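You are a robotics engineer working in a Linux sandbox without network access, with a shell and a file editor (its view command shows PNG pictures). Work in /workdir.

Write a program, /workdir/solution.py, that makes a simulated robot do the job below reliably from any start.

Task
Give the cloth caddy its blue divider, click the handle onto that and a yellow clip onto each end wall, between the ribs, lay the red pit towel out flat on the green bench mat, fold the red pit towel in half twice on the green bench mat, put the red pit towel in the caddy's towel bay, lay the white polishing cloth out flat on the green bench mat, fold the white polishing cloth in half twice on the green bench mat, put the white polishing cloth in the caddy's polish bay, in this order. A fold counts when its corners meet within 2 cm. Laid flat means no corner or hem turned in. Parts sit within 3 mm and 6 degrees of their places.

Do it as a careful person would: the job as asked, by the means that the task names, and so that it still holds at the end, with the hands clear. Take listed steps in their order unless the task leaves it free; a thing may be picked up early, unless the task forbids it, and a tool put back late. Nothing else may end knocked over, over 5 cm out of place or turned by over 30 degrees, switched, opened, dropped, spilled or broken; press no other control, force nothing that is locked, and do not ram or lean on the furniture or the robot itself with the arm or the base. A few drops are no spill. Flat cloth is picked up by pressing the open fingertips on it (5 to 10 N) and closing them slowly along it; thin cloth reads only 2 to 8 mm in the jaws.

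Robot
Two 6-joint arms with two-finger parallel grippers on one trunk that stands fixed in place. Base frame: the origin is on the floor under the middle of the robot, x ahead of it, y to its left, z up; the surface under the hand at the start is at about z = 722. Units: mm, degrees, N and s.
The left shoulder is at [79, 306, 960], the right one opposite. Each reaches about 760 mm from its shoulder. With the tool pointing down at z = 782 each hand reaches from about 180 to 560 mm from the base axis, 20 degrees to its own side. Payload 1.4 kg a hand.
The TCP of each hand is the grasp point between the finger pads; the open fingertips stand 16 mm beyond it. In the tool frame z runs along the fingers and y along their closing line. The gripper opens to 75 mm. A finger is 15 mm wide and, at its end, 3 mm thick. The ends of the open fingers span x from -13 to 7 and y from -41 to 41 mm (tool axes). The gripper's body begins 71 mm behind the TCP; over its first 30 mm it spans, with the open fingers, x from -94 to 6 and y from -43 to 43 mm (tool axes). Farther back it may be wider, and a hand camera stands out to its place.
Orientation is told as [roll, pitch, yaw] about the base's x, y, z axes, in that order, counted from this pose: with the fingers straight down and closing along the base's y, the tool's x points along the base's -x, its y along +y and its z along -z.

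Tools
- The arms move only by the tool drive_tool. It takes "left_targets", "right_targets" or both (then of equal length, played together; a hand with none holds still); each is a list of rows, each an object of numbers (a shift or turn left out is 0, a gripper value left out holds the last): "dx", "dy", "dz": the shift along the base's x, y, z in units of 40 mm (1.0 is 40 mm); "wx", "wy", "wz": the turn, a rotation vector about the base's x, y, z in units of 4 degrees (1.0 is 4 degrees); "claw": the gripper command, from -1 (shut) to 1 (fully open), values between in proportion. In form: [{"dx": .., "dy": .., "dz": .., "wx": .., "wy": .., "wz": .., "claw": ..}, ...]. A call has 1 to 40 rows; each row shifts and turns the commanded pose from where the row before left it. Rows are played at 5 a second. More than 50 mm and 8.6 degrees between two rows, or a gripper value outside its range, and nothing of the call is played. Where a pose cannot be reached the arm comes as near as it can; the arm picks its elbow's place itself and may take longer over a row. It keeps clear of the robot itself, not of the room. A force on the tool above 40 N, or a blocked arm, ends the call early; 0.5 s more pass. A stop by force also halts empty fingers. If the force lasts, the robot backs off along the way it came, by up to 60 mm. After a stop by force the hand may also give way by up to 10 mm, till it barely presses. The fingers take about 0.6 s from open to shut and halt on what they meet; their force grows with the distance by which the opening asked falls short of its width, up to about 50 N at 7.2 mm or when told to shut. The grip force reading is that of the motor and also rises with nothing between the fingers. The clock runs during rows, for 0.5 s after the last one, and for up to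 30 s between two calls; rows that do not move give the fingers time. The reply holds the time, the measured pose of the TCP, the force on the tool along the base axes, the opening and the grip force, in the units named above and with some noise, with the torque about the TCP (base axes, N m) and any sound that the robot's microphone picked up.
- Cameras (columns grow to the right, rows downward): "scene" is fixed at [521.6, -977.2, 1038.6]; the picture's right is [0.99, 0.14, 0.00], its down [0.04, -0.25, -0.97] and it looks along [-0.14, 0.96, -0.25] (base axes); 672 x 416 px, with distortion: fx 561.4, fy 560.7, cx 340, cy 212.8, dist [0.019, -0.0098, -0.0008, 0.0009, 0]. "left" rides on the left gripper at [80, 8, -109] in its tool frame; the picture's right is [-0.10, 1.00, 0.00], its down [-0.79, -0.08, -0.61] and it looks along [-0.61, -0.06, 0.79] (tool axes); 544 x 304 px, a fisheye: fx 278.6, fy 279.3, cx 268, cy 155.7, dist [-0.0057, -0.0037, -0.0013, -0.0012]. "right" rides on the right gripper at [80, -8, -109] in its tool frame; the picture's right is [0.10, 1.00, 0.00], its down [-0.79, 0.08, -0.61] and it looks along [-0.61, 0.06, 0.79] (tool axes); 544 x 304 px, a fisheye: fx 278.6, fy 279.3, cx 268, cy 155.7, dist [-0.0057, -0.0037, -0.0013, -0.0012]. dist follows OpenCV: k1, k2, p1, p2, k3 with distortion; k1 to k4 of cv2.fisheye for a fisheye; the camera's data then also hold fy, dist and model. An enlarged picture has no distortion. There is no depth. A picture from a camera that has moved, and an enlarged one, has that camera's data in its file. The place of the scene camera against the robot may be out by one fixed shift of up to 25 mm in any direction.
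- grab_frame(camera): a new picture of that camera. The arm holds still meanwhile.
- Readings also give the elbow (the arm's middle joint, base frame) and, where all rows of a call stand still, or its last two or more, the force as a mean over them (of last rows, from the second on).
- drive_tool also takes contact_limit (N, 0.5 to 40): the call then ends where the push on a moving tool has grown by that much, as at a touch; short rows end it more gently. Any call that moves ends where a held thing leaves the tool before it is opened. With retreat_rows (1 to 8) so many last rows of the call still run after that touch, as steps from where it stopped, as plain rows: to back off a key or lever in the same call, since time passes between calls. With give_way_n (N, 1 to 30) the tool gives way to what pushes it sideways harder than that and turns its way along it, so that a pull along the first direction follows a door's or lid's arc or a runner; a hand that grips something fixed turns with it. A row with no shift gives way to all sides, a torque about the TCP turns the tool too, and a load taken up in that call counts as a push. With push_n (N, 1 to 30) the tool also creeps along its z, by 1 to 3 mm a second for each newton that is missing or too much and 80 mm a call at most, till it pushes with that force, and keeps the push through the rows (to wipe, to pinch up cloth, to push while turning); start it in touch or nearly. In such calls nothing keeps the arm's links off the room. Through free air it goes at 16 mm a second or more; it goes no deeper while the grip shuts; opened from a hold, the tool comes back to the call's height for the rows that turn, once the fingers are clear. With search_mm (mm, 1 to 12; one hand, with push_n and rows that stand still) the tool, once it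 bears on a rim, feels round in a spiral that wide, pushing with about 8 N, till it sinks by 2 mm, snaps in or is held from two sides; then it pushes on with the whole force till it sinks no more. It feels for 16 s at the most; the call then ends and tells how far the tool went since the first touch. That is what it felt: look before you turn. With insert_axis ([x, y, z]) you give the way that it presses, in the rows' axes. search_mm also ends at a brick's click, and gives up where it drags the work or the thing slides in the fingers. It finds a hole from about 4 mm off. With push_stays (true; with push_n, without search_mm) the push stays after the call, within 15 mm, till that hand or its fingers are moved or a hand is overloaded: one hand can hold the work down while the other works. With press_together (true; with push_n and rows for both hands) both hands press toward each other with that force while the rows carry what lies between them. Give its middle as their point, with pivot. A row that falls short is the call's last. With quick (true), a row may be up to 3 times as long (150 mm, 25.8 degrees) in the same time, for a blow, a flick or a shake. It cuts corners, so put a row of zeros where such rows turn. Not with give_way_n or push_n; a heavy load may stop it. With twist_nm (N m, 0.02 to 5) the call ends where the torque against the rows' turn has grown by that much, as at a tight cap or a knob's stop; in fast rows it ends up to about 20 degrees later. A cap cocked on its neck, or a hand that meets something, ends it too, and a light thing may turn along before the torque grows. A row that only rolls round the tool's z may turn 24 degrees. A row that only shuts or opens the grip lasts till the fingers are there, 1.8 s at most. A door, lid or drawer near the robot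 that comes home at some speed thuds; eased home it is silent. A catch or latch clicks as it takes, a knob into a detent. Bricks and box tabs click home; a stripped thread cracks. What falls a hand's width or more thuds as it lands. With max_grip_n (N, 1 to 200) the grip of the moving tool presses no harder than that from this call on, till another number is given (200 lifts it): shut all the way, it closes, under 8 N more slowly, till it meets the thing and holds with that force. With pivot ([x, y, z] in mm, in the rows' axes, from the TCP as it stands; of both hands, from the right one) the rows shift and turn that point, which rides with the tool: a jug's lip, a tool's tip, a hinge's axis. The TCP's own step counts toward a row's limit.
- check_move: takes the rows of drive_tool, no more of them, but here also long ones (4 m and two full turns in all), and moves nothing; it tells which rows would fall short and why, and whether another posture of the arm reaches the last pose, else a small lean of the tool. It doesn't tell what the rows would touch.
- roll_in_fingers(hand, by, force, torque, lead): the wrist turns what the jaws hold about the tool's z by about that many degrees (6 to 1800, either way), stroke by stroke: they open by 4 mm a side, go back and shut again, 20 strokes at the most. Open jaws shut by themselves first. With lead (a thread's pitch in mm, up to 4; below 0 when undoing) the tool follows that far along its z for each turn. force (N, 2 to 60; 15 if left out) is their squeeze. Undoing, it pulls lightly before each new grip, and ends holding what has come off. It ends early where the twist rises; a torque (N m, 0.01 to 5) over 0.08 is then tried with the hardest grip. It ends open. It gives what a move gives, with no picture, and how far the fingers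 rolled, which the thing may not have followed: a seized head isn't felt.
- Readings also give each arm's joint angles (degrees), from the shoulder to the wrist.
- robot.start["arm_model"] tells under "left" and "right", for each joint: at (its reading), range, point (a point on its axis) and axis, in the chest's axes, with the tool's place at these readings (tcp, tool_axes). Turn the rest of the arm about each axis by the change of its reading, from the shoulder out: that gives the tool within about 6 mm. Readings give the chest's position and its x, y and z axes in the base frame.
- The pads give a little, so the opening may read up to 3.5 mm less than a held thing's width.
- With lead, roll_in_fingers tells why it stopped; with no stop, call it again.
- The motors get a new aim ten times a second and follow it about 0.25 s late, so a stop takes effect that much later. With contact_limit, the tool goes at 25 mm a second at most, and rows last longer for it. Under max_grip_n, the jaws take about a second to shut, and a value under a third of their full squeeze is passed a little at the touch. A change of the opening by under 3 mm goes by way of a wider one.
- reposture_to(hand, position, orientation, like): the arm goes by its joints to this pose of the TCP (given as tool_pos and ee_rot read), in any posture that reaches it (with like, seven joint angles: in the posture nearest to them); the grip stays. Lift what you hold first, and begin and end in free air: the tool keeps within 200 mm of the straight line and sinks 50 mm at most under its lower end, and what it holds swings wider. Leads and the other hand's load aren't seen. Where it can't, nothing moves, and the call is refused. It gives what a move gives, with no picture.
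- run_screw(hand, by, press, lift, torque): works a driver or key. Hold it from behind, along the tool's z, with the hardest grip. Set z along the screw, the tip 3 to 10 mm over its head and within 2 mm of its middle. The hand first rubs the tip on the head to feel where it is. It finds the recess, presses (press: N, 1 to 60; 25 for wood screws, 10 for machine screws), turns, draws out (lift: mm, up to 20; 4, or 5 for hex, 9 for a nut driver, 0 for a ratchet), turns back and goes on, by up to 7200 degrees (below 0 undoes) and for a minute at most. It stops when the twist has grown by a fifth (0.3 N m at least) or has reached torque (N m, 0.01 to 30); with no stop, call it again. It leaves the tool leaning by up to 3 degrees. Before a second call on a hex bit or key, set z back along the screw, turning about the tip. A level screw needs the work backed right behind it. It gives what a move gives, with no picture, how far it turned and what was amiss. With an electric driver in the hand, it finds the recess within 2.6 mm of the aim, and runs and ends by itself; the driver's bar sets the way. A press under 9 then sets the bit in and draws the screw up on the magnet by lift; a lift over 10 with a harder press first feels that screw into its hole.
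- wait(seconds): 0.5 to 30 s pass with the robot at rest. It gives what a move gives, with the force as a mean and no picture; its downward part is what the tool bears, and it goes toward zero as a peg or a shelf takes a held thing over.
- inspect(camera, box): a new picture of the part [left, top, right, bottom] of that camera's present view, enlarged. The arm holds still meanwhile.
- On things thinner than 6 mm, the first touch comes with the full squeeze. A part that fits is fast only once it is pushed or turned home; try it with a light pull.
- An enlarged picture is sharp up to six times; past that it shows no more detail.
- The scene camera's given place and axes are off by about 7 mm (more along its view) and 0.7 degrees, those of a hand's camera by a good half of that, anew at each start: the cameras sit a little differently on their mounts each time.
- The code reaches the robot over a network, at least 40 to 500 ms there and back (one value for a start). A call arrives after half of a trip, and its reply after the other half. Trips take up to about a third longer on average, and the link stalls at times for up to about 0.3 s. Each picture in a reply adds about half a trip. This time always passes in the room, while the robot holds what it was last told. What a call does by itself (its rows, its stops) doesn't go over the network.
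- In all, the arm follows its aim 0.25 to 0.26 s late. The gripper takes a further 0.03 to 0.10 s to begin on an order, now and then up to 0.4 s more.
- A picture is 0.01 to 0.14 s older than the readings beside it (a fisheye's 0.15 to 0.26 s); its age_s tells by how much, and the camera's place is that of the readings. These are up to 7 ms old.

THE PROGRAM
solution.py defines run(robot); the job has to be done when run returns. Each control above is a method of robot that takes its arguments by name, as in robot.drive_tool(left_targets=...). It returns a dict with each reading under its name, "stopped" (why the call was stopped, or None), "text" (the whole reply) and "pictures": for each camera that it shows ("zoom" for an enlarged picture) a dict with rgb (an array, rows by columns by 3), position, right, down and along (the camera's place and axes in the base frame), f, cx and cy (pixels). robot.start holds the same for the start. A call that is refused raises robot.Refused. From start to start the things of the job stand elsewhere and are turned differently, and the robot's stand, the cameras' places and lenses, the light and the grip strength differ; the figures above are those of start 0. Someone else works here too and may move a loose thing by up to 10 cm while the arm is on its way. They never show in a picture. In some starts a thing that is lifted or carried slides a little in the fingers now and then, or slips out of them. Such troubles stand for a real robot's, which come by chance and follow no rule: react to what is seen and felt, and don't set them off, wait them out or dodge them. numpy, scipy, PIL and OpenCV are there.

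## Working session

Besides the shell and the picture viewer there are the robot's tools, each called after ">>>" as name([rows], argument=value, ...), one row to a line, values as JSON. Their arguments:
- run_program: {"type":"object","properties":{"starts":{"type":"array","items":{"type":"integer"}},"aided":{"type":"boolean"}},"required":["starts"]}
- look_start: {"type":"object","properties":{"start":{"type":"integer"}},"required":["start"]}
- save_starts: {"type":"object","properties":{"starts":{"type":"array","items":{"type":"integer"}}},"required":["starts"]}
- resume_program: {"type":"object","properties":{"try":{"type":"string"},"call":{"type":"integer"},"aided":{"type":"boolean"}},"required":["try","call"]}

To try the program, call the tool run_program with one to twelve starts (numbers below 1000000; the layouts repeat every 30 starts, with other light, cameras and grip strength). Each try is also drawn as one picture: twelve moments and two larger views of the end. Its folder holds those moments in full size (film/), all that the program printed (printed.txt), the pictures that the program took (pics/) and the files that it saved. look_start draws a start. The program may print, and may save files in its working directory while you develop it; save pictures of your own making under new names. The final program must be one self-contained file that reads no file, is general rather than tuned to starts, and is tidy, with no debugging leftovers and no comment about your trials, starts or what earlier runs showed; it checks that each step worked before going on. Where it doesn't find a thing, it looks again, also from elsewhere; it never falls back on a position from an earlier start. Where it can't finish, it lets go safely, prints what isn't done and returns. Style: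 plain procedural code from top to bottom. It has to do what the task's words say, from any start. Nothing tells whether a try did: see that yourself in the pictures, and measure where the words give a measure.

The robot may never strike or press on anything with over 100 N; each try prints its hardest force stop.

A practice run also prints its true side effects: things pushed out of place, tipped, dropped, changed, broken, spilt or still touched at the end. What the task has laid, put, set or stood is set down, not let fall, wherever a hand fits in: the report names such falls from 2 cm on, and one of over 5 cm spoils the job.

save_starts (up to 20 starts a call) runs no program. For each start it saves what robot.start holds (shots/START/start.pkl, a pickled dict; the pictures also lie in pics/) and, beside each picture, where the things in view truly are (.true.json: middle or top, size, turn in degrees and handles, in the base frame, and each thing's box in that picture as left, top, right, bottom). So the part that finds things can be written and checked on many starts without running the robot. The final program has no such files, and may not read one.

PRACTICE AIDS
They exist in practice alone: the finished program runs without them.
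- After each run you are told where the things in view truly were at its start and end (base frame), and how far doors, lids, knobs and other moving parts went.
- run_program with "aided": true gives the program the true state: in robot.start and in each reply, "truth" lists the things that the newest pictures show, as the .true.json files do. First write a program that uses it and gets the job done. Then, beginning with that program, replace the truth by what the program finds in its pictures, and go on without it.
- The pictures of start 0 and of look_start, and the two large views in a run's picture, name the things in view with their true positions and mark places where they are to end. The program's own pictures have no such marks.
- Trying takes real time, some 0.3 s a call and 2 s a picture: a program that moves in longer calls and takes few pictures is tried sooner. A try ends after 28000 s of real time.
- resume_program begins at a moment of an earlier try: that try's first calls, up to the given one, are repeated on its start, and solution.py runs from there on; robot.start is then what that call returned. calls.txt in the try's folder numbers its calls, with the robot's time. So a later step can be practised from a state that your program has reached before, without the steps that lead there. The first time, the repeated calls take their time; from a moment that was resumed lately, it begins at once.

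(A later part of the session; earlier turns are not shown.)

```bash
cd /workdir && sed -n 421,900p src/d_cloth.py; cat src/y_begin.py src/dbg.py src/e8.py
```

```text
    note_tips(cloth, tips_seen)
    pairs = [(hem_merit(cloth, shape, tips_seen, left, right), left, right) for left in tips_seen for right in tips_seen
             if length(left['point'] - right['point']) > 95 and abs(wrap(bearing(left['point'] - right['point']) - 110)) < 100]
    best, ways = (0.02, None), {}
    for merit, left, right in sorted(pairs, key=lambda pair: -pair[0]):
        if merit <= best[0]:
            break
        line, options = unit(left['point'] - right['point']), []
        for hand, tip in zip(SIDE, (left, right)):
            if (hand, tip['index']) not in ways:
                ways[hand, tip['index']] = tip_pinches(hand, shape, tip)
            options.append([])
            for pinch in ways[hand, tip['index']]:
                spin = wrap(bearing(-pinch['pose'][1][:, 0]) + 90 - bearing(line) - outward(hand, work_spot() + 115 * SIDE[hand] * NORTH))
                options[-1].append(dict(pinch, cost=pinch['cost'] + 4 * (pinch['pose'][1][:, 1] @ line) ** 2 + max(0, abs(spin) - 102) / 15))
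        cost, pinches = best_pair(*options)
        merit *= np.exp(-max(0, cost - 4) / 14) if pinches else 0
        if merit > best[0]:
            best = merit, pinches
            note('pair', merit, cost, left['id'], right['id'])
    return best[1]


def stretch(middle, rotations, width, widest):
    """Draws the hands apart until the cloth between them is taut. Gives their distance then."""
    across = frame('mat')[1][:, 1]
    for _ in range(9):
        width = min(width + 26, widest)
        carry_cloth({hand: (middle + SIDE[hand] * across * width / 2, rotations[hand]) for hand in SIDE}, 9)
        play()
        apart = length(tips('left') - tips('right'))
        if apart < width - 11 or width == widest:
            break
    return apart


def spread(cloth, shape, pinches):
    """Lifts the cloth by two tips, stretches it between the hands and lays it on the mat, the same side up. Gives the way it was laid."""
    left, right = (pinch['tip'] for pinch in pinches)
    ahead, across = frame('mat')[1][:, 0], frame('mat')[1][:, 1]
    swing = yaw(bearing(across) - bearing(left - right))
    away = swing @ (pinches[0]['inward'] + pinches[1]['inward']) @ ahead < -0.2
    way = ahead if away else -ahead
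    if not pinch_up(pinches):
        return way
    rotations = {pinch['hand']: swing @ pinch['pose'][1] for pinch in pinches}
    width, slack = length(tips('left') - tips('right')), cloth['side'] - length(left - right)
    if shape['open'] > 0.7 and slack < 12:
        width += min(slack, 4)
    else:
        width, middle = max(120, width - 8), work_spot() - 30 * way + 280 * UP
        shift_hands(SIDE, np.clip(shape['middle'] - (left + right) / 2, -50, 50) * FLAT + 130 * UP)
        carry_cloth({hand: (middle + SIDE[hand] * across * width / 2, rotations[hand]) for hand in SIDE})
        width = stretch(middle, rotations, width, cloth['side'] + 30) - 2
    inset = np.mean([abs(swing @ (pinch['inner'] - pinch['tip']) @ ahead) for pinch in pinches])
    note('spread', width, inset, 'away', away, round(bearing(left - right)))
    if width < cloth['side'] + 6:
        middle = on_mat(np.clip((455 if away else 378) - frame('mat')[0][0], -28, 28), 5, 14)
        ends = {hand: (middle + way * (cloth['side'] / 2 - inset - 10) + SIDE[hand] * across * width / 2, rotations[hand]) for hand in SIDE}
        if lay(ends, way, cloth['side'] - inset, 65):
            smooth_out(pinches, way, MAT_TOP + 3, V['stroke'])
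    else:
        ends = {hand: (work_spot() + yaw(15) @ (SIDE[hand] * across * width / 2 - 60 * ahead) + 22 * UP, yaw(15) @ rotations[hand]) for hand in SIDE}
        if lay(ends, -yaw(15) @ ahead, 0.8 * cloth['side'], 30):
            drop_cloth(list(SIDE), 36, -12 * ahead)
    return way


def slide(cloth, shape, way):
    """Draws the open cloth along the mat with the shut fingertips on its leading corners, which pulls ridges and tucks out."""
    corners, _ = four_sides(shape)
    leading = outermost(shape, corners)[[0, 3] if way[0] > 0 else [1, 2]]
    points = [pinch_point(shape, corner, np.zeros(3), 20) for corner in leading]
    if any(point is None for point in points):
        return
    _, pair = best_pair(*([touch for angle in range(0, 180, 30) for touch in touches(hand, point - 2 * yaw(angle)[0], point + 2 * yaw(angle)[0])]
                          for hand, point in zip(SIDE, points)))
    if not pair or not approach(pair):
        return
    middle = on_mat(np.clip((470 if way[0] > 0 else 380) - frame('mat')[0][0], -22, 22), 5)
    middle += way * max(0, 35 - (middle - corners.mean(0)) @ way)
    swing = yaw(bearing(frame('mat')[1][:, 1]) - bearing(leading[0] - leading[1]))
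    shift_hands(SIDE, -10 * UP, 5, push=-3 * UP)
    carry_cloth({hand: (middle + way * cloth['side'] / 2 + swing @ ((point - leading.mean(0)) * FLAT * 1.03), goal(hand)[1])
                 for hand, point in zip(SIDE, points)}, 10)
    shift_hands(SIDE, 8 * UP, push=np.zeros(3))
    shift_hands(SIDE, 40 * UP, 25)
    play()


def unevenness(cloth, shape):
    """How far the outline is from that of the flat cloth: up to 1 with no corner or hem turned in."""
    corners, stray = four_sides(shape)
    points = outermost(shape, corners)
    sharpness = [max([bend for bend, point in zip(bends(shape['outline'], 12), shape['outline']) if length(point - corner) < 6]) for corner in points]
    note('uneven', sides_of(points), length(points[:2] - points[2:]), np.array(sharpness))
    return max((1 - shape['open']) / 0.05, stray / 11, (cloth['side'] - sides_of(points).min()) / 13, (90 - min(sharpness)) / 28)


def on_the_mat(shape):
    return (np.abs(local(frame('mat'), shape['outline'])[:, :2]) < MAT[:2] / 2 + 5).all()


def lay_flat(cloth, near):
    """Works on the cloth until it lies open and flat on the mat. Gives its map."""
    way, slides, stalled, before = -frame('mat')[1][:, 0], 0, 0, 0
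    for attempt in range(V['tries']):
        shape = see_cloth(cloth, near)
        uneven, near = unevenness(cloth, shape) if shape['open'] > 0.84 else np.inf, work_spot()
        if uneven < 1 and on_the_mat(shape):
            return shape
        note_attempt(attempt, shape)
        if slides < (uneven < 4) + (uneven < 2) + (uneven < 1):
            way, slides = -way, slides + 1
            note('slide', way)
            slide(cloth, shape, way)
            continue
        stalled = stalled + 1 if shape['open'] < min(before + 0.06, 0.62) else 0
        slides, before = 0, shape['open']
        pinches = stalled < 2 and choose_corners(cloth, shape)
        if pinches:
            way = spread(cloth, shape, pinches)
        elif length(shape['middle'] - work_spot()) > 210:
            pull_in(cloth, shape)
            near, before = (2 * near + shape['middle']) / 3, 0
        else:
            drag_out(cloth, shape)
            before = 0
    raise RuntimeError(f"the {cloth['name']} would not lie flat")


# ---------------------------------------------------------------- folding and stowing

def top_pinches(hand, point, jaws, span, slack, inward):
    """The ways to pinch up a ridge at a point, with the jaws closing about along a line. A leaning hand reaches in farther."""
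    found = []
    for off in range(-slack, slack + 1, 10):
        half = yaw(off) @ jaws * span / 2
        for touch in touches(hand, point - half, point + half):
            shift = 8 * touch['pose'][1][:, 2] * FLAT
            found.append(dict(touch, pose=shifted(touch['pose'], shift), balls=touch['balls'] + shift + 1.2 * half,
                              cost=touch['cost'] + (off / 12) ** 2, inward=inward, shift=0))
    return found


def fold(cloth, shape, layers, ahead, middle, way):
    """Pinches up both ends of the middle line, lifts it till the halves hang together, and lays them down about a middle point.

    Ahead: the direction across the fold now. Way: the direction in which the fold is to lead on the way down."""
    corners, _ = four_sides(shape, ahead)
    corners = outermost(shape, corners) if layers == 1 else corners
    ends = np.array([corners[0] + corners[1], corners[2] + corners[3]]) / 2
    line = unit(ends[0] - ends[1])
    ahead, thickness = np.cross(line, UP), layers * cloth['layer']
    swing = yaw(wrap(bearing(way) - bearing(ahead), 180))
    options = []
    for hand, end in zip(SIDE, ends):
        end = end - 0.4 * thickness * way @ swing  # the half that ends up below takes the longer way round
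        inward, edge = -SIDE[hand] * line, shape['outline'][np.abs((shape['outline'] - end) @ ahead) < 18]
        edge = edge[(edge - shape['middle']) @ inward < 0]
        point = at_height(end + inward * (np.median((edge - end) @ inward) + 8 + 3 * layers), MAT_TOP + thickness)
        options.append(top_pinches(hand, point, ahead, 34 + (layers - 1) * V['span2'], 20, inward))
    _, pinches = best_pair(*options)
    if not pinches or not pinch_up(pinches, True):
        return
    half, drop = length(tips('left') - tips('right')) / 2 + 1, cloth['side'] / 2 - pinches[0]['gap'] / 2
    lead = middle + way * (drop - cloth['side'] / 4) + (8 + 2 * thickness) * UP
    shift_hands(SIDE, (drop - 10) * UP, 22)
    if lay({pinch['hand']: (lead + SIDE[pinch['hand']] * half * swing @ line, swing @ pinch['pose'][1]) for pinch in pinches}, way, drop + 5, 60):
        note_held('placed', pinches)
        drop_cloth(list(SIDE), 22 + 2 * thickness, 15 * way)


def fold_over(cloth, shape, way):
    """Pinches up the middle of a strip's end and carries it over to the other end."""
    corners, _ = four_sides(shape, way)
    start, target = (corners[1] + corners[2]) / 2, (corners[0] + corners[3]) / 2
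    way = unit(target - start)
    start, target = start + 12 * np.cross(way, UP), target + 12 * np.cross(way, UP)
    pinch = dict(cheapest(cloth, touches('right', start + 30 * way + 7 * UP, start - 7 * way)), inward=way, shift=1)
    if not pinch_up([pinch]):
        return
    start, end = tips('right') - 14 * UP, target - 30 * way + 38 * UP
    for angle in np.radians([30, 60, 90, 120, 150, 180]):
        share = (1 - np.cos(angle)) / 2
        carry_cloth({'right': (start + share * (end - start) + 0.37 * length(end - start) * np.sin(angle) * UP,
                               turn(np.cross(UP, way) * 50 * share) @ upright(pinch['pose'][1]))}, 20)
    if carried(['right']):
        note_held('placed', [pinch])
        drop_cloth(['right'], away=22 * way)


def stow_holds(cloth, corners, loose):
    """The ways to hold the folded cloth: each is a list of pinches."""
    middle, index, top = corners.mean(0), np.argmax(corners @ loose), 4 * cloth['layer'] * UP
    span = V['span4']
    if V['stow'] == 'two':
        for left, right in ((index, index - 1), (index - 1, index), (index, index - 3), (index - 3, index)):
            line, out = unit(corners[left] - corners[right]), unit(corners[left] + corners[right] - 2 * middle)
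            lefts, rights = (top_pinches(hand, corners[at] - 14 * SIDE[hand] * line - (span / 2 + 14) * out + top, out, span, 10, -out)
                             for hand, at in zip(SIDE, (left, right)))
            for side in (1, -1):
                _, pinches = best_pair(lefts, [pinch for pinch in rights if pinch['side'] == side])
                if pinches:
                    yield pinches
        return
    corner = corners[index - 2 * (V['stow'] == 'closed')]
    out = unit(corner - middle)
    point = middle + 5 * out if V['stow'] == 'centre' else corner - (span / 2 + 22) * out
    for hand in SIDE:
        for side in (1, -1):
            found = [pinch for pinch in top_pinches(hand, point + top, out, span, 0, -out) if pinch['side'] == side]
            if found:
                yield [cheapest(cloth, found)]


def stow(cloth, shape, loose):
    """Pinches up the folded cloth where its own corners lie, and lays it into its bay."""
    corners, _ = four_sides(shape)
    middle, bay, options = corners.mean(0), place(frame('caddy'), [BAY[cloth['bay']], 0, FLOOR + 14 + 3 * cloth['layer']]), []
    for pinches in stow_holds(cloth, corners, loose):
        way = -pinches[0]['inward']
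        for quarter in (0, 90, -90, 180):
            swing = yaw(quarter + wrap(bearing(frame('caddy')[1][:, 0]) - bearing(corners[0] - corners[1]), 90))
            ends = {pinch['hand']: (bay + swing @ ((place(pinch['pose'], TIP) - middle) * FLAT), swing @ pinch['pose'][1]) for pinch in pinches}
            poses, cost = roomy(ends, pinches[0]['gap'])
            cost += sum(length(turn_vector(ends[hand][1].T @ poses[hand][1]) * [2, 0.5, 2]) for hand in ends) / 3
            options.append((cost + abs(quarter) / 20 + 2 * sum(pinch['cost'] for pinch in pinches), pinches, ends, way, swing @ way))
    cost, pinches, ends, way, onward = min(options, key=lambda option: option[0])
    drop, half = ((pinches[0]['inner'] - corners) @ way).max(), pinches[0]['gap'] / 2 + 4
    note('stow', cost, list(ends), onward, drop)
    if not pinch_up([dict(pinch, force=V['force4']) for pinch in pinches]):
        return
    hands, top = list(ends), TABLE + drop + 110
    shift_hands(hands, 0.8 * drop * UP - 0.3 * drop * way, 20)
    shift_hands(hands, (top - place(goal(hands[0]), TIP)[2]) * UP)
    carry_cloth({hand: (at_height(point - onward * (half + drop - 35), top), rotation) for hand, (point, rotation) in ends.items()}, 28)
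    if not carried(hands):
        return
    note_cloth(cloth, 'over bay')
    for back, height, step in ((drop - 35, drop + 35, 20), (drop - 2, drop + 10, 14), (drop - 40, drop - 22, 14), (0, 0, 14)):
        carry_cloth({hand: (at_height(point - onward * (half + back), max(FLOOR + height, point[2])), rotation) for hand, (point, rotation) in ends.items()}, step)
    play()
    smooth_out(pinches, onward, FLOOR + 3 + 2 * cloth['layer'], 0)
def begin(robot):
    S.clear()
    S.update(robot=robot, reply=robot.start, command={}, goal={}, lead={}, trim={}, push={}, fitted=[], held={}, snaps=0,
             queue={hand: [] for hand in SIDE}, calibration=np.r_[ARM_GUESS, ARM_GUESS, np.zeros(6)],
             covariance=np.diag(np.r_[ARM_SPREAD, ARM_SPREAD, np.ones(6)] ** 2))
    S['claw'] = {hand: opening(hand) for hand in SIDE}
    S['mount'] = {hand: compose(invert(reading(hand)), picture_pose(robot.start['pictures'][hand])) for hand in SIDE}
    for hand in SIDE:
        forget_command(hand)


import pickle, time, os, threading, traceback, sys
cv2.setNumThreads(1)
np.set_printoptions(suppress=True,linewidth=200,precision=1,floatmode='fixed')
LOG=[];VIEWS=[];TRUTH={};T0=time.time()
START=int(os.getcwd().split('start')[-1].split('_')[0])
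def log(*a):
    with open('log.txt','a') as f: print(len(LOG),*[round(x,2) if isinstance(x,float) else {k:round(float(y),2) for k,y in x.items()} if isinstance(x,dict) else x for x in a],file=f)
class Spy:
    def __init__(s,robot): s.r=robot;s.start=robot.start;s.Refused=robot.Refused;s.note(robot.start)
    def note(s,r):
        for n in {t['name'] for t in r.get('truth',[])}: TRUTH[n]=[t for t in r['truth'] if t['name']==n]
    def __getattr__(s,name):
        def f(**k):
            t=time.time();r=getattr(s.r,name)(**k);s.note(r)
            d={a:b for a,b in r.items() if a!='pictures'}
            who='>'.join(x.name for x in traceback.extract_stack()[:-1] if x.name in globals() and x.name not in('run','main','play','look'))
            LOG.append((name,k,d,dict(S['command']),who,time.time()-t,{h:goal(h) for h in SIDE},S['calibration'].copy()))
            if 'left_tool_pos' in r:
                x=[l for l in r['text'].split('\n') if l and not l.startswith(('left_','right_','chest','time','left joints','right joints','stops so'))]
                if x and not all('mean' in l for l in x): log('TEXT',who,x)
            return r
        return f
def note(*a): log(*a)
NAMES={'clip':'yellow label clip','handle':'carrying handle','divider':'blue divider'}
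def true_part(name,near):
    c=TRUTH['cloth caddy'][0];C=(np.array(c['centre'])*FLAT,yaw(c['yaw']+90))
    t=min(TRUTH[NAMES[name]],key=lambda t:length(local(C,t['centre'])-near))
    return local(C,t['centre']),t['yaw']-c['yaw']-90,t.get('tilt')
def note_part(views,name,pose,share):
    for v in views: v.setdefault('parts',[]).append((name,pose))
    q=compose(invert(frame('caddy')),pose);x=[q[0]]
    if NAMES[name] in TRUTH: p,a,t=true_part(name,q[0]);x=['err',q[0]-p,wrap(bearing(q[1][:,0])-a,180),'tilt',t,np.degrees(np.arccos(min(1,q[1][2,2])))]
    log('fit',name,share,*x)
def note_truth(what,name,seat,felt):
    x=[]
    if NAMES[name] in TRUTH: p,a,t=true_part(name,seat[0]);x=['true',p-seat[0],wrap(a-90,180),t]
    log(what,name,'felt',felt,*x)
def note_carries(cs):
    for c in cs: log('carry',c['hand'],c['name'],'cost',c['cost'],'w',c['width'],'tilt',np.degrees(np.arcsin(-c['grip'][1][2,0])),place(c['grip'],TIP),c['target'][0])
_look=look
def look(hand,box=AHEAD):
    v=_look(hand,box);v['call']=len(LOG);v['who']=LOG[-1][4];v['gap']=opening(hand);v['tools']={h:tool(h) for h in SIDE}
    flush();VIEWS.append(v);return v
def flush():
    for i,v in enumerate(VIEWS):
        if 'rgb' in v and i<len(VIEWS)-2: VIEWS[i]={a:b for a,b in v.items() if a not in('rgb','hidden')}
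    if VIEWS: VIEWS[-1].setdefault('cal',S['calibration'].copy())
def dump():
    flush();pickle.dump((LOG,[{a:b for a,b in v.items() if a not in('rgb','hidden')} for v in VIEWS],{k:v for k,v in S.items() if k not in('robot','reply')}),open('log.pkl','wb'))
def run(robot):
    def dog(): log('WATCHDOG'); dump(); os._exit(3)
    t=threading.Timer(LIMIT,dog); t.daemon=True; t.start()
    try: main(Spy(robot))
    except Exception: log('EXC',traceback.format_exc()[-700:])
    finally: log('END sim',S['reply']['time_s'],'real',time.time()-T0,'cpu',time.process_time()); dump(); t.cancel()
def offset(): return frame('caddy')[0]-np.array(TRUTH['cloth caddy'][0]['centre'])*FLAT
def own(cloth): return np.array(TRUTH[cloth['name']][0]['own_corners'])+offset()
def note_cloth(cloth,what):
    S['robot'].grab_frame(camera='scene');log_cloth(cloth,what)
def log_cloth(cloth,what):
    t=TRUTH[cloth['name']][0];c=own(cloth)
    log(what,'open',t['lies_open'],'top',t['top_z'],'own',(c-on_mat(0,0)).round().astype(int).tolist(),'d',[int(length((c[i]-c[j])*FLAT)) for i,j in((0,1),(1,2),(2,3),(3,0),(0,2),(1,3))])
def note_shape(cloth,shape):
    S['cloth']=cloth;c,s=four_sides(shape);shape['view']['cloth']=dict(cloth,own=own(cloth),outline=shape['outline'],truth=TRUTH[cloth['name']][0]);shape['view']['pinches']=S['pinched']=[]
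    log('SHAPE',shape['open'],shape['whole'],'stray',float(s),sides_of(c));log_cloth(cloth,'  true')
RNG=np.random.default_rng(START)
def rel(p): return (np.array(p)-on_mat(0,0)).round().astype(int).tolist()
def note_pressed(*a): pass
def note_scene(): S['robot'].grab_frame(camera='scene')
def note_pinch(what,ps):
    if what=='shut': S['pinched']+=[(p['inner'],p['outer']) for p in ps]
    for p in ps:
        h=p['hand'];o=unit((p['outer']-p['inner'])*FLAT);d=tips(h)-p['inner']
        if what=='shut': log(what,h,'open',opening(h),'tilt',round(np.degrees(np.arccos(min(1,-p['pose'][1][2,2])))),'dir',round(bearing(o)),'off',np.array([d@o,np.cross(o,d)[2],tips(h)[2]-724]),'Fz',S['reply'][h+'_wrist_force'][2],S['reply'][h+'_grasp_force'])
    if what!='shut': log(what,[opening(p['hand']) for p in ps],rel(own(S['cloth'])))
def note_held(what,ps,*a): log(what,[(rel(tips(p['hand'])),opening(p['hand'])) for p in ps],'own',rel(own(S['cloth'])),*a)
def note_tips(cloth,ts):
    c=own(cloth)
    for t in ts:
        d=length((c-t['point'])*FLAT);t['id']=int(d.argmin()) if d.min()<24 else -1
    log('tips',[(t['id'],round(float(t['likeness']),1)) for t in ts])
def note_pair(a,b):
    return V.get('oracle',0)*((a['id']>=0)+(b['id']>=0)+2*(min(a['id'],b['id'])>=0 and (a['id']-b['id'])%2)-1)
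def note_style(p,line):
    o=unit(p['outer']-p['inner']);w={'along':line,'across':np.cross(line,UP),'diag':p['inward'],'trans':np.cross(p['inward'],UP)}[V['style']]
    return 5*(1-(o@w)**2)
def note_attempt(n,shape):
    if 'draw' in V: V['draw'](n,shape)
def restore(robot,run,call):
    L,_,st=pickle.load(open(f'/workdir/runs/{run}/log.pkl','rb'));S.clear();S.update(st);e=L[call-1]
    k=max(i for i in range(call) if 'left_tool_pos' in L[i][2])
    for x in L[:call]: robot.note(x[2])
    S.update(robot=robot,reply=L[k][2],command=dict(e[3]),calibration=e[7].copy(),queue={h:[] for h in SIDE},pinched=[],held={})
    S['reply']=robot.wait(seconds=0.5)
    for h in SIDE:
        c=S['command'][h];forget_command(h);S['command'][h]=c;S['claw'][h]=opening(h)
def oc(cloth): return np.array(TRUTH[cloth['name']][0]['own_corners'])
LIMIT=2100
PLAN={32:('A',),47:('A',),59:('A',),40:('A',),
      33:('W',dict(stow='two',span4=40),dict(stow='corner',span4=70,fold2='drape')),
      36:('W',dict(stow='corner',span4=46),dict(stow='centre',span4=74,fold2='over')),
      55:('W',dict(stow='closed',span4=40),dict(stow='corner',span4=60,fold2='over')),
      84:('W',dict(stow='two',span4=46),dict(stow='closed',span4=60,fold2='drape')),
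      35:('R',dict(stow='corner',span4=56),dict(stow='corner',span4=74,fold2='over')),
      34:('R',dict(stow='two',span4=36),dict(stow='centre',span4=74,fold2='drape')),
      48:('R',dict(stow='closed',span4=46),dict(stow='corner',span4=66,fold2='drape')),
      41:('W',dict(stow='corner',span4=40),dict(stow='centre',span4=64,fold2='over'))}
def resync(hand):
    if S.pop('felt',0):
        a=reading(hand);log('command off',a[0]-S['command'][hand][0],inverse(hand,a)-inverse(hand,S['command'][hand]),S['lead'][hand])
        try:
            S['reply']=S['robot'].reposture_to(hand=hand,position=(np.array(S['reply'][hand+'_tool_pos'])+[0,0,20]).tolist(),orientation=list(S['reply'][hand+'_ee_rot']))
            forget_command(hand);S['command'][hand]=raised(a,20);log('reposture',reading(hand)[0]-a[0])
        except S['robot'].Refused as e: log('refused',e)
_feel,_travel=feel_in,travel
def feel_in(hand,force): _feel(hand,force);S['felt']=hand
def travel(hand,*a,**k):
    if S.get('felt'): resync(S['felt'])
    _travel(hand,*a,**k)
def assemble():
    V['feel']=2.5 if START in(32,47) else .01
    clear_way();change_to('right');calibrate_on('right', 'caddy', [(190, -20, 40)], False)
    for h,n,e in(('right','divider',0),('left','handle',0),('left','clip',-1),('left','clip',1)):
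        log('=====',n,e,S['reply']['time_s']);mount(h,n,e)
def draw(n,shape):
    red=S['cloth'] is TOWEL
    V.update(span=RNG.choice([30,38]) if shape['open']>.7 else 36,margin=RNG.choice([6,11]) if shape['open']>.7 else 7,release=RNG.choice(['plain','iron','iron']),back=RNG.choice([0,10]),shut=RNG.choice([0,0,2 if red else .8]) if shape['open']>.7 else 0)
    log('--- op',n,S['reply']['time_s'],*[V[k] for k in('span','margin','release','back','shut')])
def do(cloth,v):
    V.update(v,tries=8,draw=draw,force4=9,span2=12 if cloth is POLISHER else 20);S['cloth']=cloth
    try: shape=lay_flat(cloth,on_mat(70,-250));log('FLAT')
    except RuntimeError as e:
        log(e);shape=see_cloth(cloth,work_spot())
        if shape['open']<.85: return
    V.update(shut=0,release='iron',back=0)
    log('===== fold',S['reply']['time_s'],str(v))
    over=v.get('fold2')=='over';way=frame('mat')[1]@yaw(180 if over else 155)[:,0];mid=on_mat(np.clip(390-frame('mat')[0][0],-42,0),8 if over else 15)
    for i in range(2):
        fold(cloth,shape,1,EAST,mid,way);shape=see_cloth(cloth,mid,2)
        if shape['open']<.75: break
    log('===== fold2',S['reply']['time_s'])
    for i in range(2):
        if over: fold_over(cloth,shape,NORTH);loose=NORTH+EAST;m2=mid+65*NORTH
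        else: w2=yaw(196)[:,0];m2=mid+[0,10,0];fold(cloth,shape,2,yaw(-90)@way,m2,w2);loose=yaw(-29)[:,0]
        shape=see_cloth(cloth,m2,4)
        if shape['open']<.42: break
    note_scene();log('===== stow',S['reply']['time_s'],V['stow'])
    stow(cloth,shape,loose);plan_together({h:pivoted(raised(goal(h),40*(goal(h)[0][2]<850)),arm_base(h),9*SIDE[h]*UP) for h in SIDE});park('right');play()
    travel('left',sight_pose('left',place(frame('caddy'),[BAY[cloth['bay']],0,FLOOR]),260),75);stagger();look('left');note_cloth(cloth,'stowed')
    return True
def main(robot):
    begin(robot);survey();p=PLAN[START]
    S['holder']=((on_mat(190,75,30),np.eye(3)),np.array([30.,180,64]))
    if p[0]=='A':
        assemble();S['holder']=((on_mat(190,75,6),np.eye(3)),np.array([44.,134,16]))
        if time.time()-T0<900: do(*[(TOWEL,dict(stow='corner',span4=72,fold2='over')),(POLISHER,dict(stow='two',span4=40))][START%2])
        return
    S['fitted']=[((np.array([0,0,746.]),yaw(90)),PLATE),((np.array([0,0,777.]),yaw(90)),TAB),((np.array([0,0,788.]),yaw(90)),SIZE['handle'])]
    jobs=[(POLISHER,p[1]),(TOWEL,p[2])][::1 if p[0]=='W' else -1]
    if do(*jobs[0]) and time.time()-T0<1150: do(*jobs[1])
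```

```bash
cd /workdir && cat src/b_vision.py
```

```text
# ---------------------------------------------------------------- pictures

WIDE, AHEAD, BELOW, FINGERS = [60, 0, 484, 200], [90, 0, 454, 200], [90, 0, 454, 60], [170, 60, 370, 260]
MAT_TOP, FLOOR, RIM = TABLE + 2, TABLE + 4, TABLE + 44
MAT, CADDY, LABEL = np.array([320.0, 330.0, 2.0]), np.array([358.0, 178.0, 43.6]), np.array([42.0, 120.0, 0.0])


def finger_points(gap, side, margin=0.0):
    """Points on one finger, in the tool frame."""
    points = []
    for z in np.r_[16 + margin, 12:-36:-4, -45, -57, -66]:
        thickness = np.interp(-z, [-16, 13, 57], [3, 6, 24])
        for x in np.linspace(7 + margin, -6 - margin - (16 - z), 6):
            points += [[x, side * (gap / 2 + y), z] for y in (-margin, thickness / 2, thickness + margin)]
    return np.array(points)


def box_corners(size, centre=(0, 0, 0)):
    return np.array([[x, y, z] for x in (-0.5, 0.5) for y in (-0.5, 0.5) for z in (-0.5, 0.5)]) * size + centre


def project(view, points):
    seen = local(view['camera'], points)
    return seen[..., :2] / np.maximum(seen[..., 2:], 1) * view['f'] + view['centre']


def cover(view, points):
    """The pixels that a convex body covers."""
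    mask = np.zeros(view['rgb'].shape[:2], np.uint8)
    cv2.fillConvexPoly(mask, cv2.convexHull(np.clip(project(view, points), -9999, 9999).round().astype(np.int32)), 1)
    return mask > 0


def camera_mount(hand, errors):
    return S['mount'][hand][0] + errors[6:9], turn(errors[9:12]) @ S['mount'][hand][1]


def camera_pose(view, errors):
    return compose(true_pose(view['hand'], view['read'], errors), camera_mount(view['hand'], errors))


def picture_pose(picture):
    u, _, v = np.linalg.svd(np.column_stack([picture['right'], picture['down'], picture['along']]))
    return np.array(picture['position'], float), u @ v


def look(hand, box=AHEAD):
    """Takes an undistorted picture with a hand's camera."""
    if S['queue'][hand]:
        pause(hand, 1)
    play()
    picture = S['robot'].inspect(camera=hand, box=box)['pictures']['zoom']
    view = {'hand': hand, 'rgb': np.asarray(picture['rgb'], np.float32), 'f': picture['f'],
            'centre': np.array([picture['cx'], picture['cy']]) - 0.4,
            'read': compose(picture_pose(picture), invert(S['mount'][hand]))}
    view['camera'] = camera_pose(view, errors_of(hand))
    view['tool'] = true_pose(hand, view['read'], errors_of(hand))
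    view['hidden'] = cover(view, place(view['tool'], box_corners([100, 130, 40], [-42, 0, -82])))
    for side in (-1, 1):
        view['hidden'] |= cover(view, place(view['tool'], finger_points(opening(hand), side, 1.2)))
    return view


def blanked(view, boxes):
    """A copy of a view in which what some boxes cover counts as hidden."""
    hidden = view['hidden'].copy()
    for pose, size in boxes:
        corners = place(pose, box_corners(size + 3))
        if local(view['camera'], corners)[:, 2].min() > 10:
            hidden |= cover(view, corners)
    return dict(view, hidden=hidden)


def paler(hue, among):
    """Above zero where a hue is much weaker than in the pixels that show it clearly."""
    clear = hue[among & (hue > 0.26)]
    return (np.median(clear) if len(clear) > 500 else 0.45) - 0.2 - hue


def tint(view, name):
    """A picture that is above zero on things of one colour, with NaN where the hand is in the way."""
    red, green, blue = view['rgb'].transpose(2, 0, 1)
    light = (red + green + blue) / 3 + 10
    around = cv2.blur(light, (61, 61))
    value = {'green': lambda: np.minimum(green - red - 0.15 * light, green - blue) / around,
             'not green': lambda: np.minimum(0.2 - (green - red) / light, 0.2),
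             'grey': lambda: 1.5 * (0.12 * light - green + blue) / around,
             'dark': lambda: 0.6 - 0.8 * light / around,
             'black': lambda: np.log(60 / light),
             'wood': lambda: np.minimum(red - green, green - blue - 0.18 * light) / around,
             'yellow': lambda: np.minimum(np.minimum(green - 0.4 * red - 0.6 * blue - 0.27 * light, 2 * red - 1.7 * green) / light, 0.2),
             'blue': lambda: np.minimum(np.minimum(green - red - 0.4 * light, 2 * blue - 1.9 * green) / light, 0.25),
             'red': lambda: (red - 1.5 * green + 0.5 * blue - 0.3 * light) / around,
             'white': lambda: np.min([paler((green - red) / light, green > blue), paler((red - blue) / light, green > 0.7 * red), light / 70 - 1], 0)}[name]()
    value[view['hidden']] = np.nan
    return value


def sample(image, pixels):
    pixels = pixels.astype(np.float32)
    return cv2.remap(image, pixels[..., 0], pixels[..., 1], cv2.INTER_LINEAR, borderValue=(np.nan,) * 3)


def ground(centre, radius, step):
    """A level square grid of points; rows run along y and columns along x."""
    x, y = np.meshgrid(*[np.arange(-radius, radius + step / 2, step)] * 2)
    return np.dstack([x, y, 0 * x]) + centre


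def find_rectangle(evidence, grid, size, border):
    """The pose of the rectangle that best holds positive evidence with negative evidence around it, and its score."""
    step = grid[0, 1, 0] - grid[0, 0, 0]
    patch = ground(np.zeros(3), step * int((length(size[:2]) / 2 + border) / step + 1), step)
    evidence = np.nan_to_num(evidence).astype(np.float32)
    best = None, -1.0
    for angle in np.arange(-90, 90, 3 if size[0] > 100 else 6):
        beyond = (np.abs(patch @ yaw(angle))[..., :2] - size[:2] / 2).max(axis=2)
        inside, ring = beyond < 0, (beyond >= 0) & (beyond < border)
        score = cv2.filter2D(evidence, -1, np.float32(0.6 * inside / inside.sum() - 0.4 * ring / ring.sum()), borderType=cv2.BORDER_CONSTANT)
        _, top, _, (column, row) = cv2.minMaxLoc(score)
        if top > best[1]:
            best = (grid[row, column], yaw(angle)), top
    return best


def box_edges(size, centre, margin, spacing, top_only=False):
    """Points along a box's edges: for each its place and the normals of the two faces that meet there."""
    axes, edges = np.eye(3), []
    for along, first, second in ((1, 0, 2), (0, 1, 2)) + (() if top_only else ((2, 0, 1),)):
        half = size[along] / 2 - margin
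        for one in (-axes[first], axes[first]):
            for other in ((UP,) if top_only else (-axes[second], axes[second])):
                for offset in np.linspace(-half, half, int(2 * half / spacing) + 1):
                    edges.append([centre + (one + other) * size / 2 + offset * axes[along], one, other])
    return np.array(edges)


def placed_edges(pose, edges):
    edges = edges @ pose[1].T
    edges[:, 0] += pose[0]
    return edges


def find_edges(view, image, edges, span, outermost=False):
    """Looks across each edge for the steepest outward fall of the image. Gives which were found, where, and the normals."""
    pixels = project(view, edges[:, 0])
    normals = unit(project(view, edges[:, 0] + np.cross(edges[:, 1], edges[:, 2])) - pixels)[:, ::-1] * [1, -1]
    normals *= np.sign(((project(view, edges[:, 0] + edges[:, 1]) - pixels) * normals).sum(1))[:, None]
    offsets = np.arange(-span - 2, span + 2.1, 0.5)
    profile = sample(image, pixels[:, None] + normals[:, None] * offsets[:, None])
    fall = np.nan_to_num(profile[:, :-4] - profile[:, 4:])
    border = np.nancumsum(np.clip(10 * profile, -0.5, 1), axis=1).argmax(1)
    if outermost:
        fall[np.abs(offsets[2:-2] - offsets[border, None]) > 4] = 0
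    peak, each = fall[:, 1:-1].argmax(1) + 1, np.arange(len(edges))
    before, top, after = fall[each, peak - 1], fall[each, peak], fall[each, peak + 1]
    offset = offsets[peak + 2] + 0.25 * (before - after) / np.minimum(before - 2 * top + after, -1e-9)
    found = (top > 0.17) & (before > 0) & (after > 0) & (top >= before) & (top >= after)
    return found, pixels + normals * offset[:, None], normals


def misfit(view, points, pixels, normals):
    """How far points project from pixels along the normals, and the gradient of that by the points' places."""
    seen = local(view['camera'], points)
    slope = np.c_[normals, -(normals * seen[:, :2]).sum(1) / seen[:, 2]] * view['f'] / seen[:, 2:]
    return ((project(view, points) - pixels) * normals).sum(1), slope @ view['camera'][1].T


def by_motion(points, gradient, pivot):
    """The gradient by a shift and a turn of all points about a pivot."""
    return np.c_[gradient, np.radians(np.cross(points - pivot, gradient))]


def weights(residual, scale):
    return 0.2 / (1 + (residual / scale) ** 2) ** 2 / scale ** 2


def narrowing(span):
    return [(width, 0.45 * width - 0.75) for width in (45, 32, 20, 12, 7, 4, 3) if width <= span]


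# ---------------------------------------------------------------- the mat, the caddy and the arms' errors

def frame(name, calibration=None):
    """The pose of the mat's or the caddy's middle, at floor level."""
    x, y, angle = (S['calibration'] if calibration is None else calibration)[SLOT[name]]
    return np.array([x, y, 0.0]), yaw(angle)


def set_frame(name, pose):
    slot = SLOT[name]
    S['calibration'][slot] = pose[0][0], pose[0][1], bearing(pose[1][:, 0])
    S['covariance'][slot, :] = S['covariance'][:, slot] = 0
    S['covariance'][slot, slot] = np.diag([400.0, 400.0, 25.0])


def fitted_parts():
    """The boxes (pose, size) of what has been put on or into the caddy."""
    return [(compose(frame('caddy'), pose), size) for pose, size in S['fitted']]


def loosen(name, distance):
    """Allows for the mat or the caddy having moved by about a distance."""
    S['covariance'][SLOT[name], SLOT[name]] += np.diag([distance, distance, distance / 3]) ** 2


LANDMARKS = [('mat', 'green', box_edges(MAT, (TABLE + 1) * UP, 15, 6, True)),
             ('caddy', 'grey', box_edges(CADDY, (TABLE + CADDY[2] / 2) * UP, 12, 6, True)),
             ('caddy', 'dark', np.vstack([box_edges(LABEL, np.array([x, 0, FLOOR + 0.6]), 3, 3, True) for x in (-69, 109)]))]


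def sight_crossing(view, points, z):
    """Where the lines of sight to the points pass a height."""
    sight = view['camera'][0] - points
    return points + sight * (z - points[..., 2:]) / sight[..., 2:]


def over_caddy(view, points, z, margin):
    return (np.abs(local(frame('caddy'), sight_crossing(view, points, z))[..., :2]) < CADDY[:2] / 2 + margin).all(-1)


def in_sight(view, colour, edges):
    if colour == 'green':
        return ~(over_caddy(view, edges[:, 0], RIM, 6) | over_caddy(view, edges[:, 0], RIM - 20, 6))
    if colour == 'grey':
        return ((view['camera'][0] - edges[:, 0]) * edges[:, 1]).sum(1) < -10
    return over_caddy(view, edges[:, 0], RIM, -9)


def motion_between(first, second):
    return np.r_[second[0] - first[0], turn_vector(second[1] @ first[1].T)]


def view_spread(view):
    """The covariance of the camera's shift and turn that the play in the joints leaves open."""
    hand = view['hand']
    cameras = [compose(forward(hand, inverse(hand, view['read']) + step), S['mount'][hand]) for step in np.eye(7, 6, -1) * RATTLE]
    motions = np.array([motion_between(cameras[0], camera) for camera in cameras[1:]])
    return motions.T @ motions + np.diag([0.3] * 3 + [0.08] * 3) ** 2


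def locate(view, span=12, names=('caddy', 'mat'), least=0.5):
    """Fits the calibration to the edges of the mat, the caddy and its labels.

    Tells whether at least a share of the first named one's edges fit; if not, nothing is changed."""
    slot, count = SLOT[view['hand']], len(S['calibration'])
    prior = np.r_[S['calibration'], np.zeros(6)]  # the last six: what this one view is off by besides
    certainty = np.linalg.inv(block_diag(S['covariance'], view_spread(view)))
    camera = camera_pose(view, prior[slot])
    moves = np.c_[np.zeros((6, count)), np.eye(6)]
    for index, step in enumerate(np.eye(21) * 0.01):
        moves[:, slot.start + index] = motion_between(camera, camera_pose(view, prior[slot] + step)) / 0.01
    held = [(compose(view['tool'], invert(carry['grip'])), carry['size']) for hand, carry in S['held'].items() if hand == view['hand']]
    free = blanked(view, fitted_parts() + held)
    landmarks = [(name, colour, edges, tint(free, colour)) for name, colour, edges in LANDMARKS if name in names]
    state, first_guess = prior.copy(), camera
    view['camera'] = camera
    for width, scale in narrowing(span):
        matches, shown = [], dict.fromkeys(names, 8)
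        for name, colour, edges, image in landmarks:
            placed = placed_edges(frame(name, state), edges)
            visible = in_sight(view, colour, placed) & np.isfinite(sample(image, project(view, placed[:, :1]))[:, 0])
            found, pixels, normals = find_edges(view, image, placed, width, colour == 'dark' and width > 4)
            found &= visible
            matches.append((name, edges[found, 0], pixels[found], normals[found]))
            shown[name] += visible.sum()
        for _ in range(3):
            normal, pull, fitting = certainty.copy(), certainty @ (state - prior), dict.fromkeys(names, 8)
            for name, points, pixels, normals in matches:
                points = place(frame(name, state), points)
                residual, gradient = misfit(view, points, pixels, normals)
                jacobian = -by_motion(points, gradient, view['camera'][0]) @ moves
                jacobian[:, SLOT[name]] = by_motion(points, gradient, frame(name, state)[0])[:, [0, 1, 5]]
                weighted = jacobian.T * weights(residual, scale)
                normal, pull = normal + weighted @ jacobian, pull + weighted @ residual
                fitting[name] += (np.abs(residual) < 1.2).sum()
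            state -= np.linalg.solve(normal, pull)
            camera = camera_pose(view, state[slot])
            view['camera'] = camera[0] + state[-6:-3], turn(state[-3:]) @ camera[1]
    fits = fitting[names[0]] >= least * shown[names[0]]
    note('locate', {name: fitting[name] / shown[name] for name in names}, (state - prior)[42:48])
    if fits:
        S['calibration'], S['covariance'] = state[:count], np.linalg.inv(normal)[:count, :count]
    else:
        view['camera'] = first_guess
    view['tool'] = compose(view['camera'], invert(camera_mount(view['hand'], errors_of(view['hand']))))
    return fits


def fingertip_pixel(view, near):
    """The topmost point of the dark finger that reaches up to about a pixel, or None."""
    left, top = np.maximum(near.astype(int) - 70, 0)
    window = cv2.GaussianBlur(view['rgb'], (0, 0), 0.8)[top:top + 170, left:left + 140]
    vividness = window.max(2) - window.min(2) + 0.2 * window[..., 1]
    _, labels, stats, _ = cv2.connectedComponentsWithStats(np.uint8(vividness < np.percentile(vividness, [2, 65]).mean()))
    if len(stats) < 2:
        return None
    rows, columns = np.nonzero(labels == 1 + stats[1:, cv2.CC_STAT_AREA].argmax())
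    return np.array([left + columns[rows < rows.min() + 4].mean(), top + rows.min() - 0.5]) if rows.min() > 1 else None


def measure_fingertips(hand):
    """Fixes the camera's place on the hand from where the open fingertips show against the mat."""
    for x, y, height in ((-40, 50, 230), (-70, 90, 200), (0, 60, 200)):
        travel(hand, sight_pose(hand, place(frame('mat'), [x, y, MAT_TOP]), height, slant=0.58), 75)
        view, slot = look(hand, FINGERS), SLOT[hand]
        ends = [[6.6, side * (opening(hand) / 2 + 0.8), 15.7] for side in (-1, 1)]
        shown = np.array([project(dict(view, camera=camera_mount(hand, errors_of(hand) + step)), ends) for step in np.eye(22, 21, -1) * 0.01])
        seen = [fingertip_pixel(view, pixel) for pixel in shown[0]]
        if any(pixel is None for pixel in seen):
            continue
        surprise, jacobian = (seen - shown[0]).ravel(), np.zeros((4, len(S['calibration'])))
        jacobian[:, slot] = (shown[1:] - shown[0]).reshape(21, 4).T / 0.01
        weight = np.linalg.inv(jacobian @ S['covariance'] @ jacobian.T + np.eye(4) * 0.5)
        note('fingertips', surprise, surprise @ weight @ surprise)
        if surprise @ weight @ surprise < 40:
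            gain = S['covariance'] @ jacobian.T @ weight
            S['calibration'], S['covariance'] = S['calibration'] + gain @ surprise, S['covariance'] - gain @ jacobian @ S['covariance']
            return
    raise RuntimeError(f'the {hand} fingertips do not show against the mat')


def find_landmark(name, views):
    """Finds the mat or the caddy in views from high above the bench."""
    size, colour = (MAT, 'green') if name == 'mat' else (CADDY, 'grey')
    grid = ground(np.array([480, 0, TABLE + size[2]]), 520, 5)
    evidence = sum(np.nan_to_num(np.sign(sample(tint(view, colour), project(view, grid)))) for view in views)
    wood = np.any([sample(tint(view, 'wood'), project(view, grid)) > 0 for view in views], axis=0)
    bench = np.zeros(wood.shape, np.uint8)
    if wood.any():
        cv2.fillConvexPoly(bench, cv2.convexHull(cv2.findNonZero(np.uint8(wood))), 1)
    pose, score = find_rectangle(np.sign(evidence) * bench, grid, size, 20)
    if score > 0.5:
        set_frame(name, (pose[0], yaw(wrap(bearing(pose[1][:, 0]), 90 if name == 'mat' else 180))))
    return score > 0.5


def park(hand):
    travel(hand, reach(hand, np.array([270.0, 330.0, 930.0] if hand == 'left' else [245.0, -430.0, 950.0])))


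def change_to(hand):
    """Takes the other hand out of this one's way."""
    park('left' if hand == 'right' else 'right')
    play()


def sight_pose(hand, point, height, spin=0, least_tilt=0, slant=0.2):
    """A pose whose camera, at a height over a point, sees it at a slant to the fingers' direction (the tips are at 0.58)."""
    poses = []
    for tilt in range(least_tilt, 62, 2):
        rotation = yaw(outward(hand, point)) @ turn([0, -tilt, 0]) @ yaw(spin) @ DOWN
        sight = rotation @ [-slant, 0, 1]
        poses.append((point + sight * height / min(sight[2], -0.3) - rotation @ S['mount'][hand][0], rotation))
        if reserve(hand, poses[-1]) > 4:
            return poses[-1]
    return max(poses, key=lambda pose: reserve(hand, pose))


def calibrate_on(hand, name, stances, refind):
    """Looks at the mat or the caddy in each stance (height, spin, tilt), until the model fits what the camera sees."""
    fitted = 0
    for stance in stances + [(340, 25, 0), (340, -25, 0)]:
        travel(hand, sight_pose(hand, at_height(frame(name)[0], TABLE), *stance))
        view = look(hand, WIDE)
        if refind and not fitted and not find_landmark(name, [view]):
            continue
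        if locate(view, 45, (name,), 0.6):
            fitted += 1
        if fitted == len(stances):
            return
    raise RuntimeError(f'the {name} does not show as expected')


def caddy_in_place(view):
    """Fits the caddy in a view. If it is not about where it was, finds it anew from above and says so."""
    loosen('caddy', 1)
    if locate(view, 12, least=0.7):
        return True
    loosen('caddy', 4)
    if locate(view, 32, least=0.55) or locate(view, 12, least=0.35):
        return True
    calibrate_on(view['hand'], 'caddy', [(340, 0, 0)], True)
    return False


def survey():
    """Finds the mat and the caddy, and calibrates both arms and cameras on them."""
    views = []
    for x, y, tilt in ((370, 170, 9), (330, 260, 3), (430, 120, 27)):
        plan_together({hand: reach(hand, np.array([x, y * SIDE[hand], 1030.0]), tilt) for hand in SIDE}, claw=75)
        views += [look(hand, WIDE) for hand in SIDE]
        if find_landmark('mat', views) and find_landmark('caddy', views):
            break
    else:
        raise RuntimeError('the mat and the caddy were not both found')
    park('left')
    measure_fingertips('right')
    calibrate_on('right', 'mat', [(340, 0, 0), (340, 70, 0), (340, -70, 0), (200, 0, 36)], True)
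    change_to('left')
    measure_fingertips('left')
    calibrate_on('left', 'mat', [(340, 0, 0)], False)
    calibrate_on('left', 'caddy', [(340, 0, 0), (340, -70, 0), (340, 70, 0), (190, 20, 40)], True)
```

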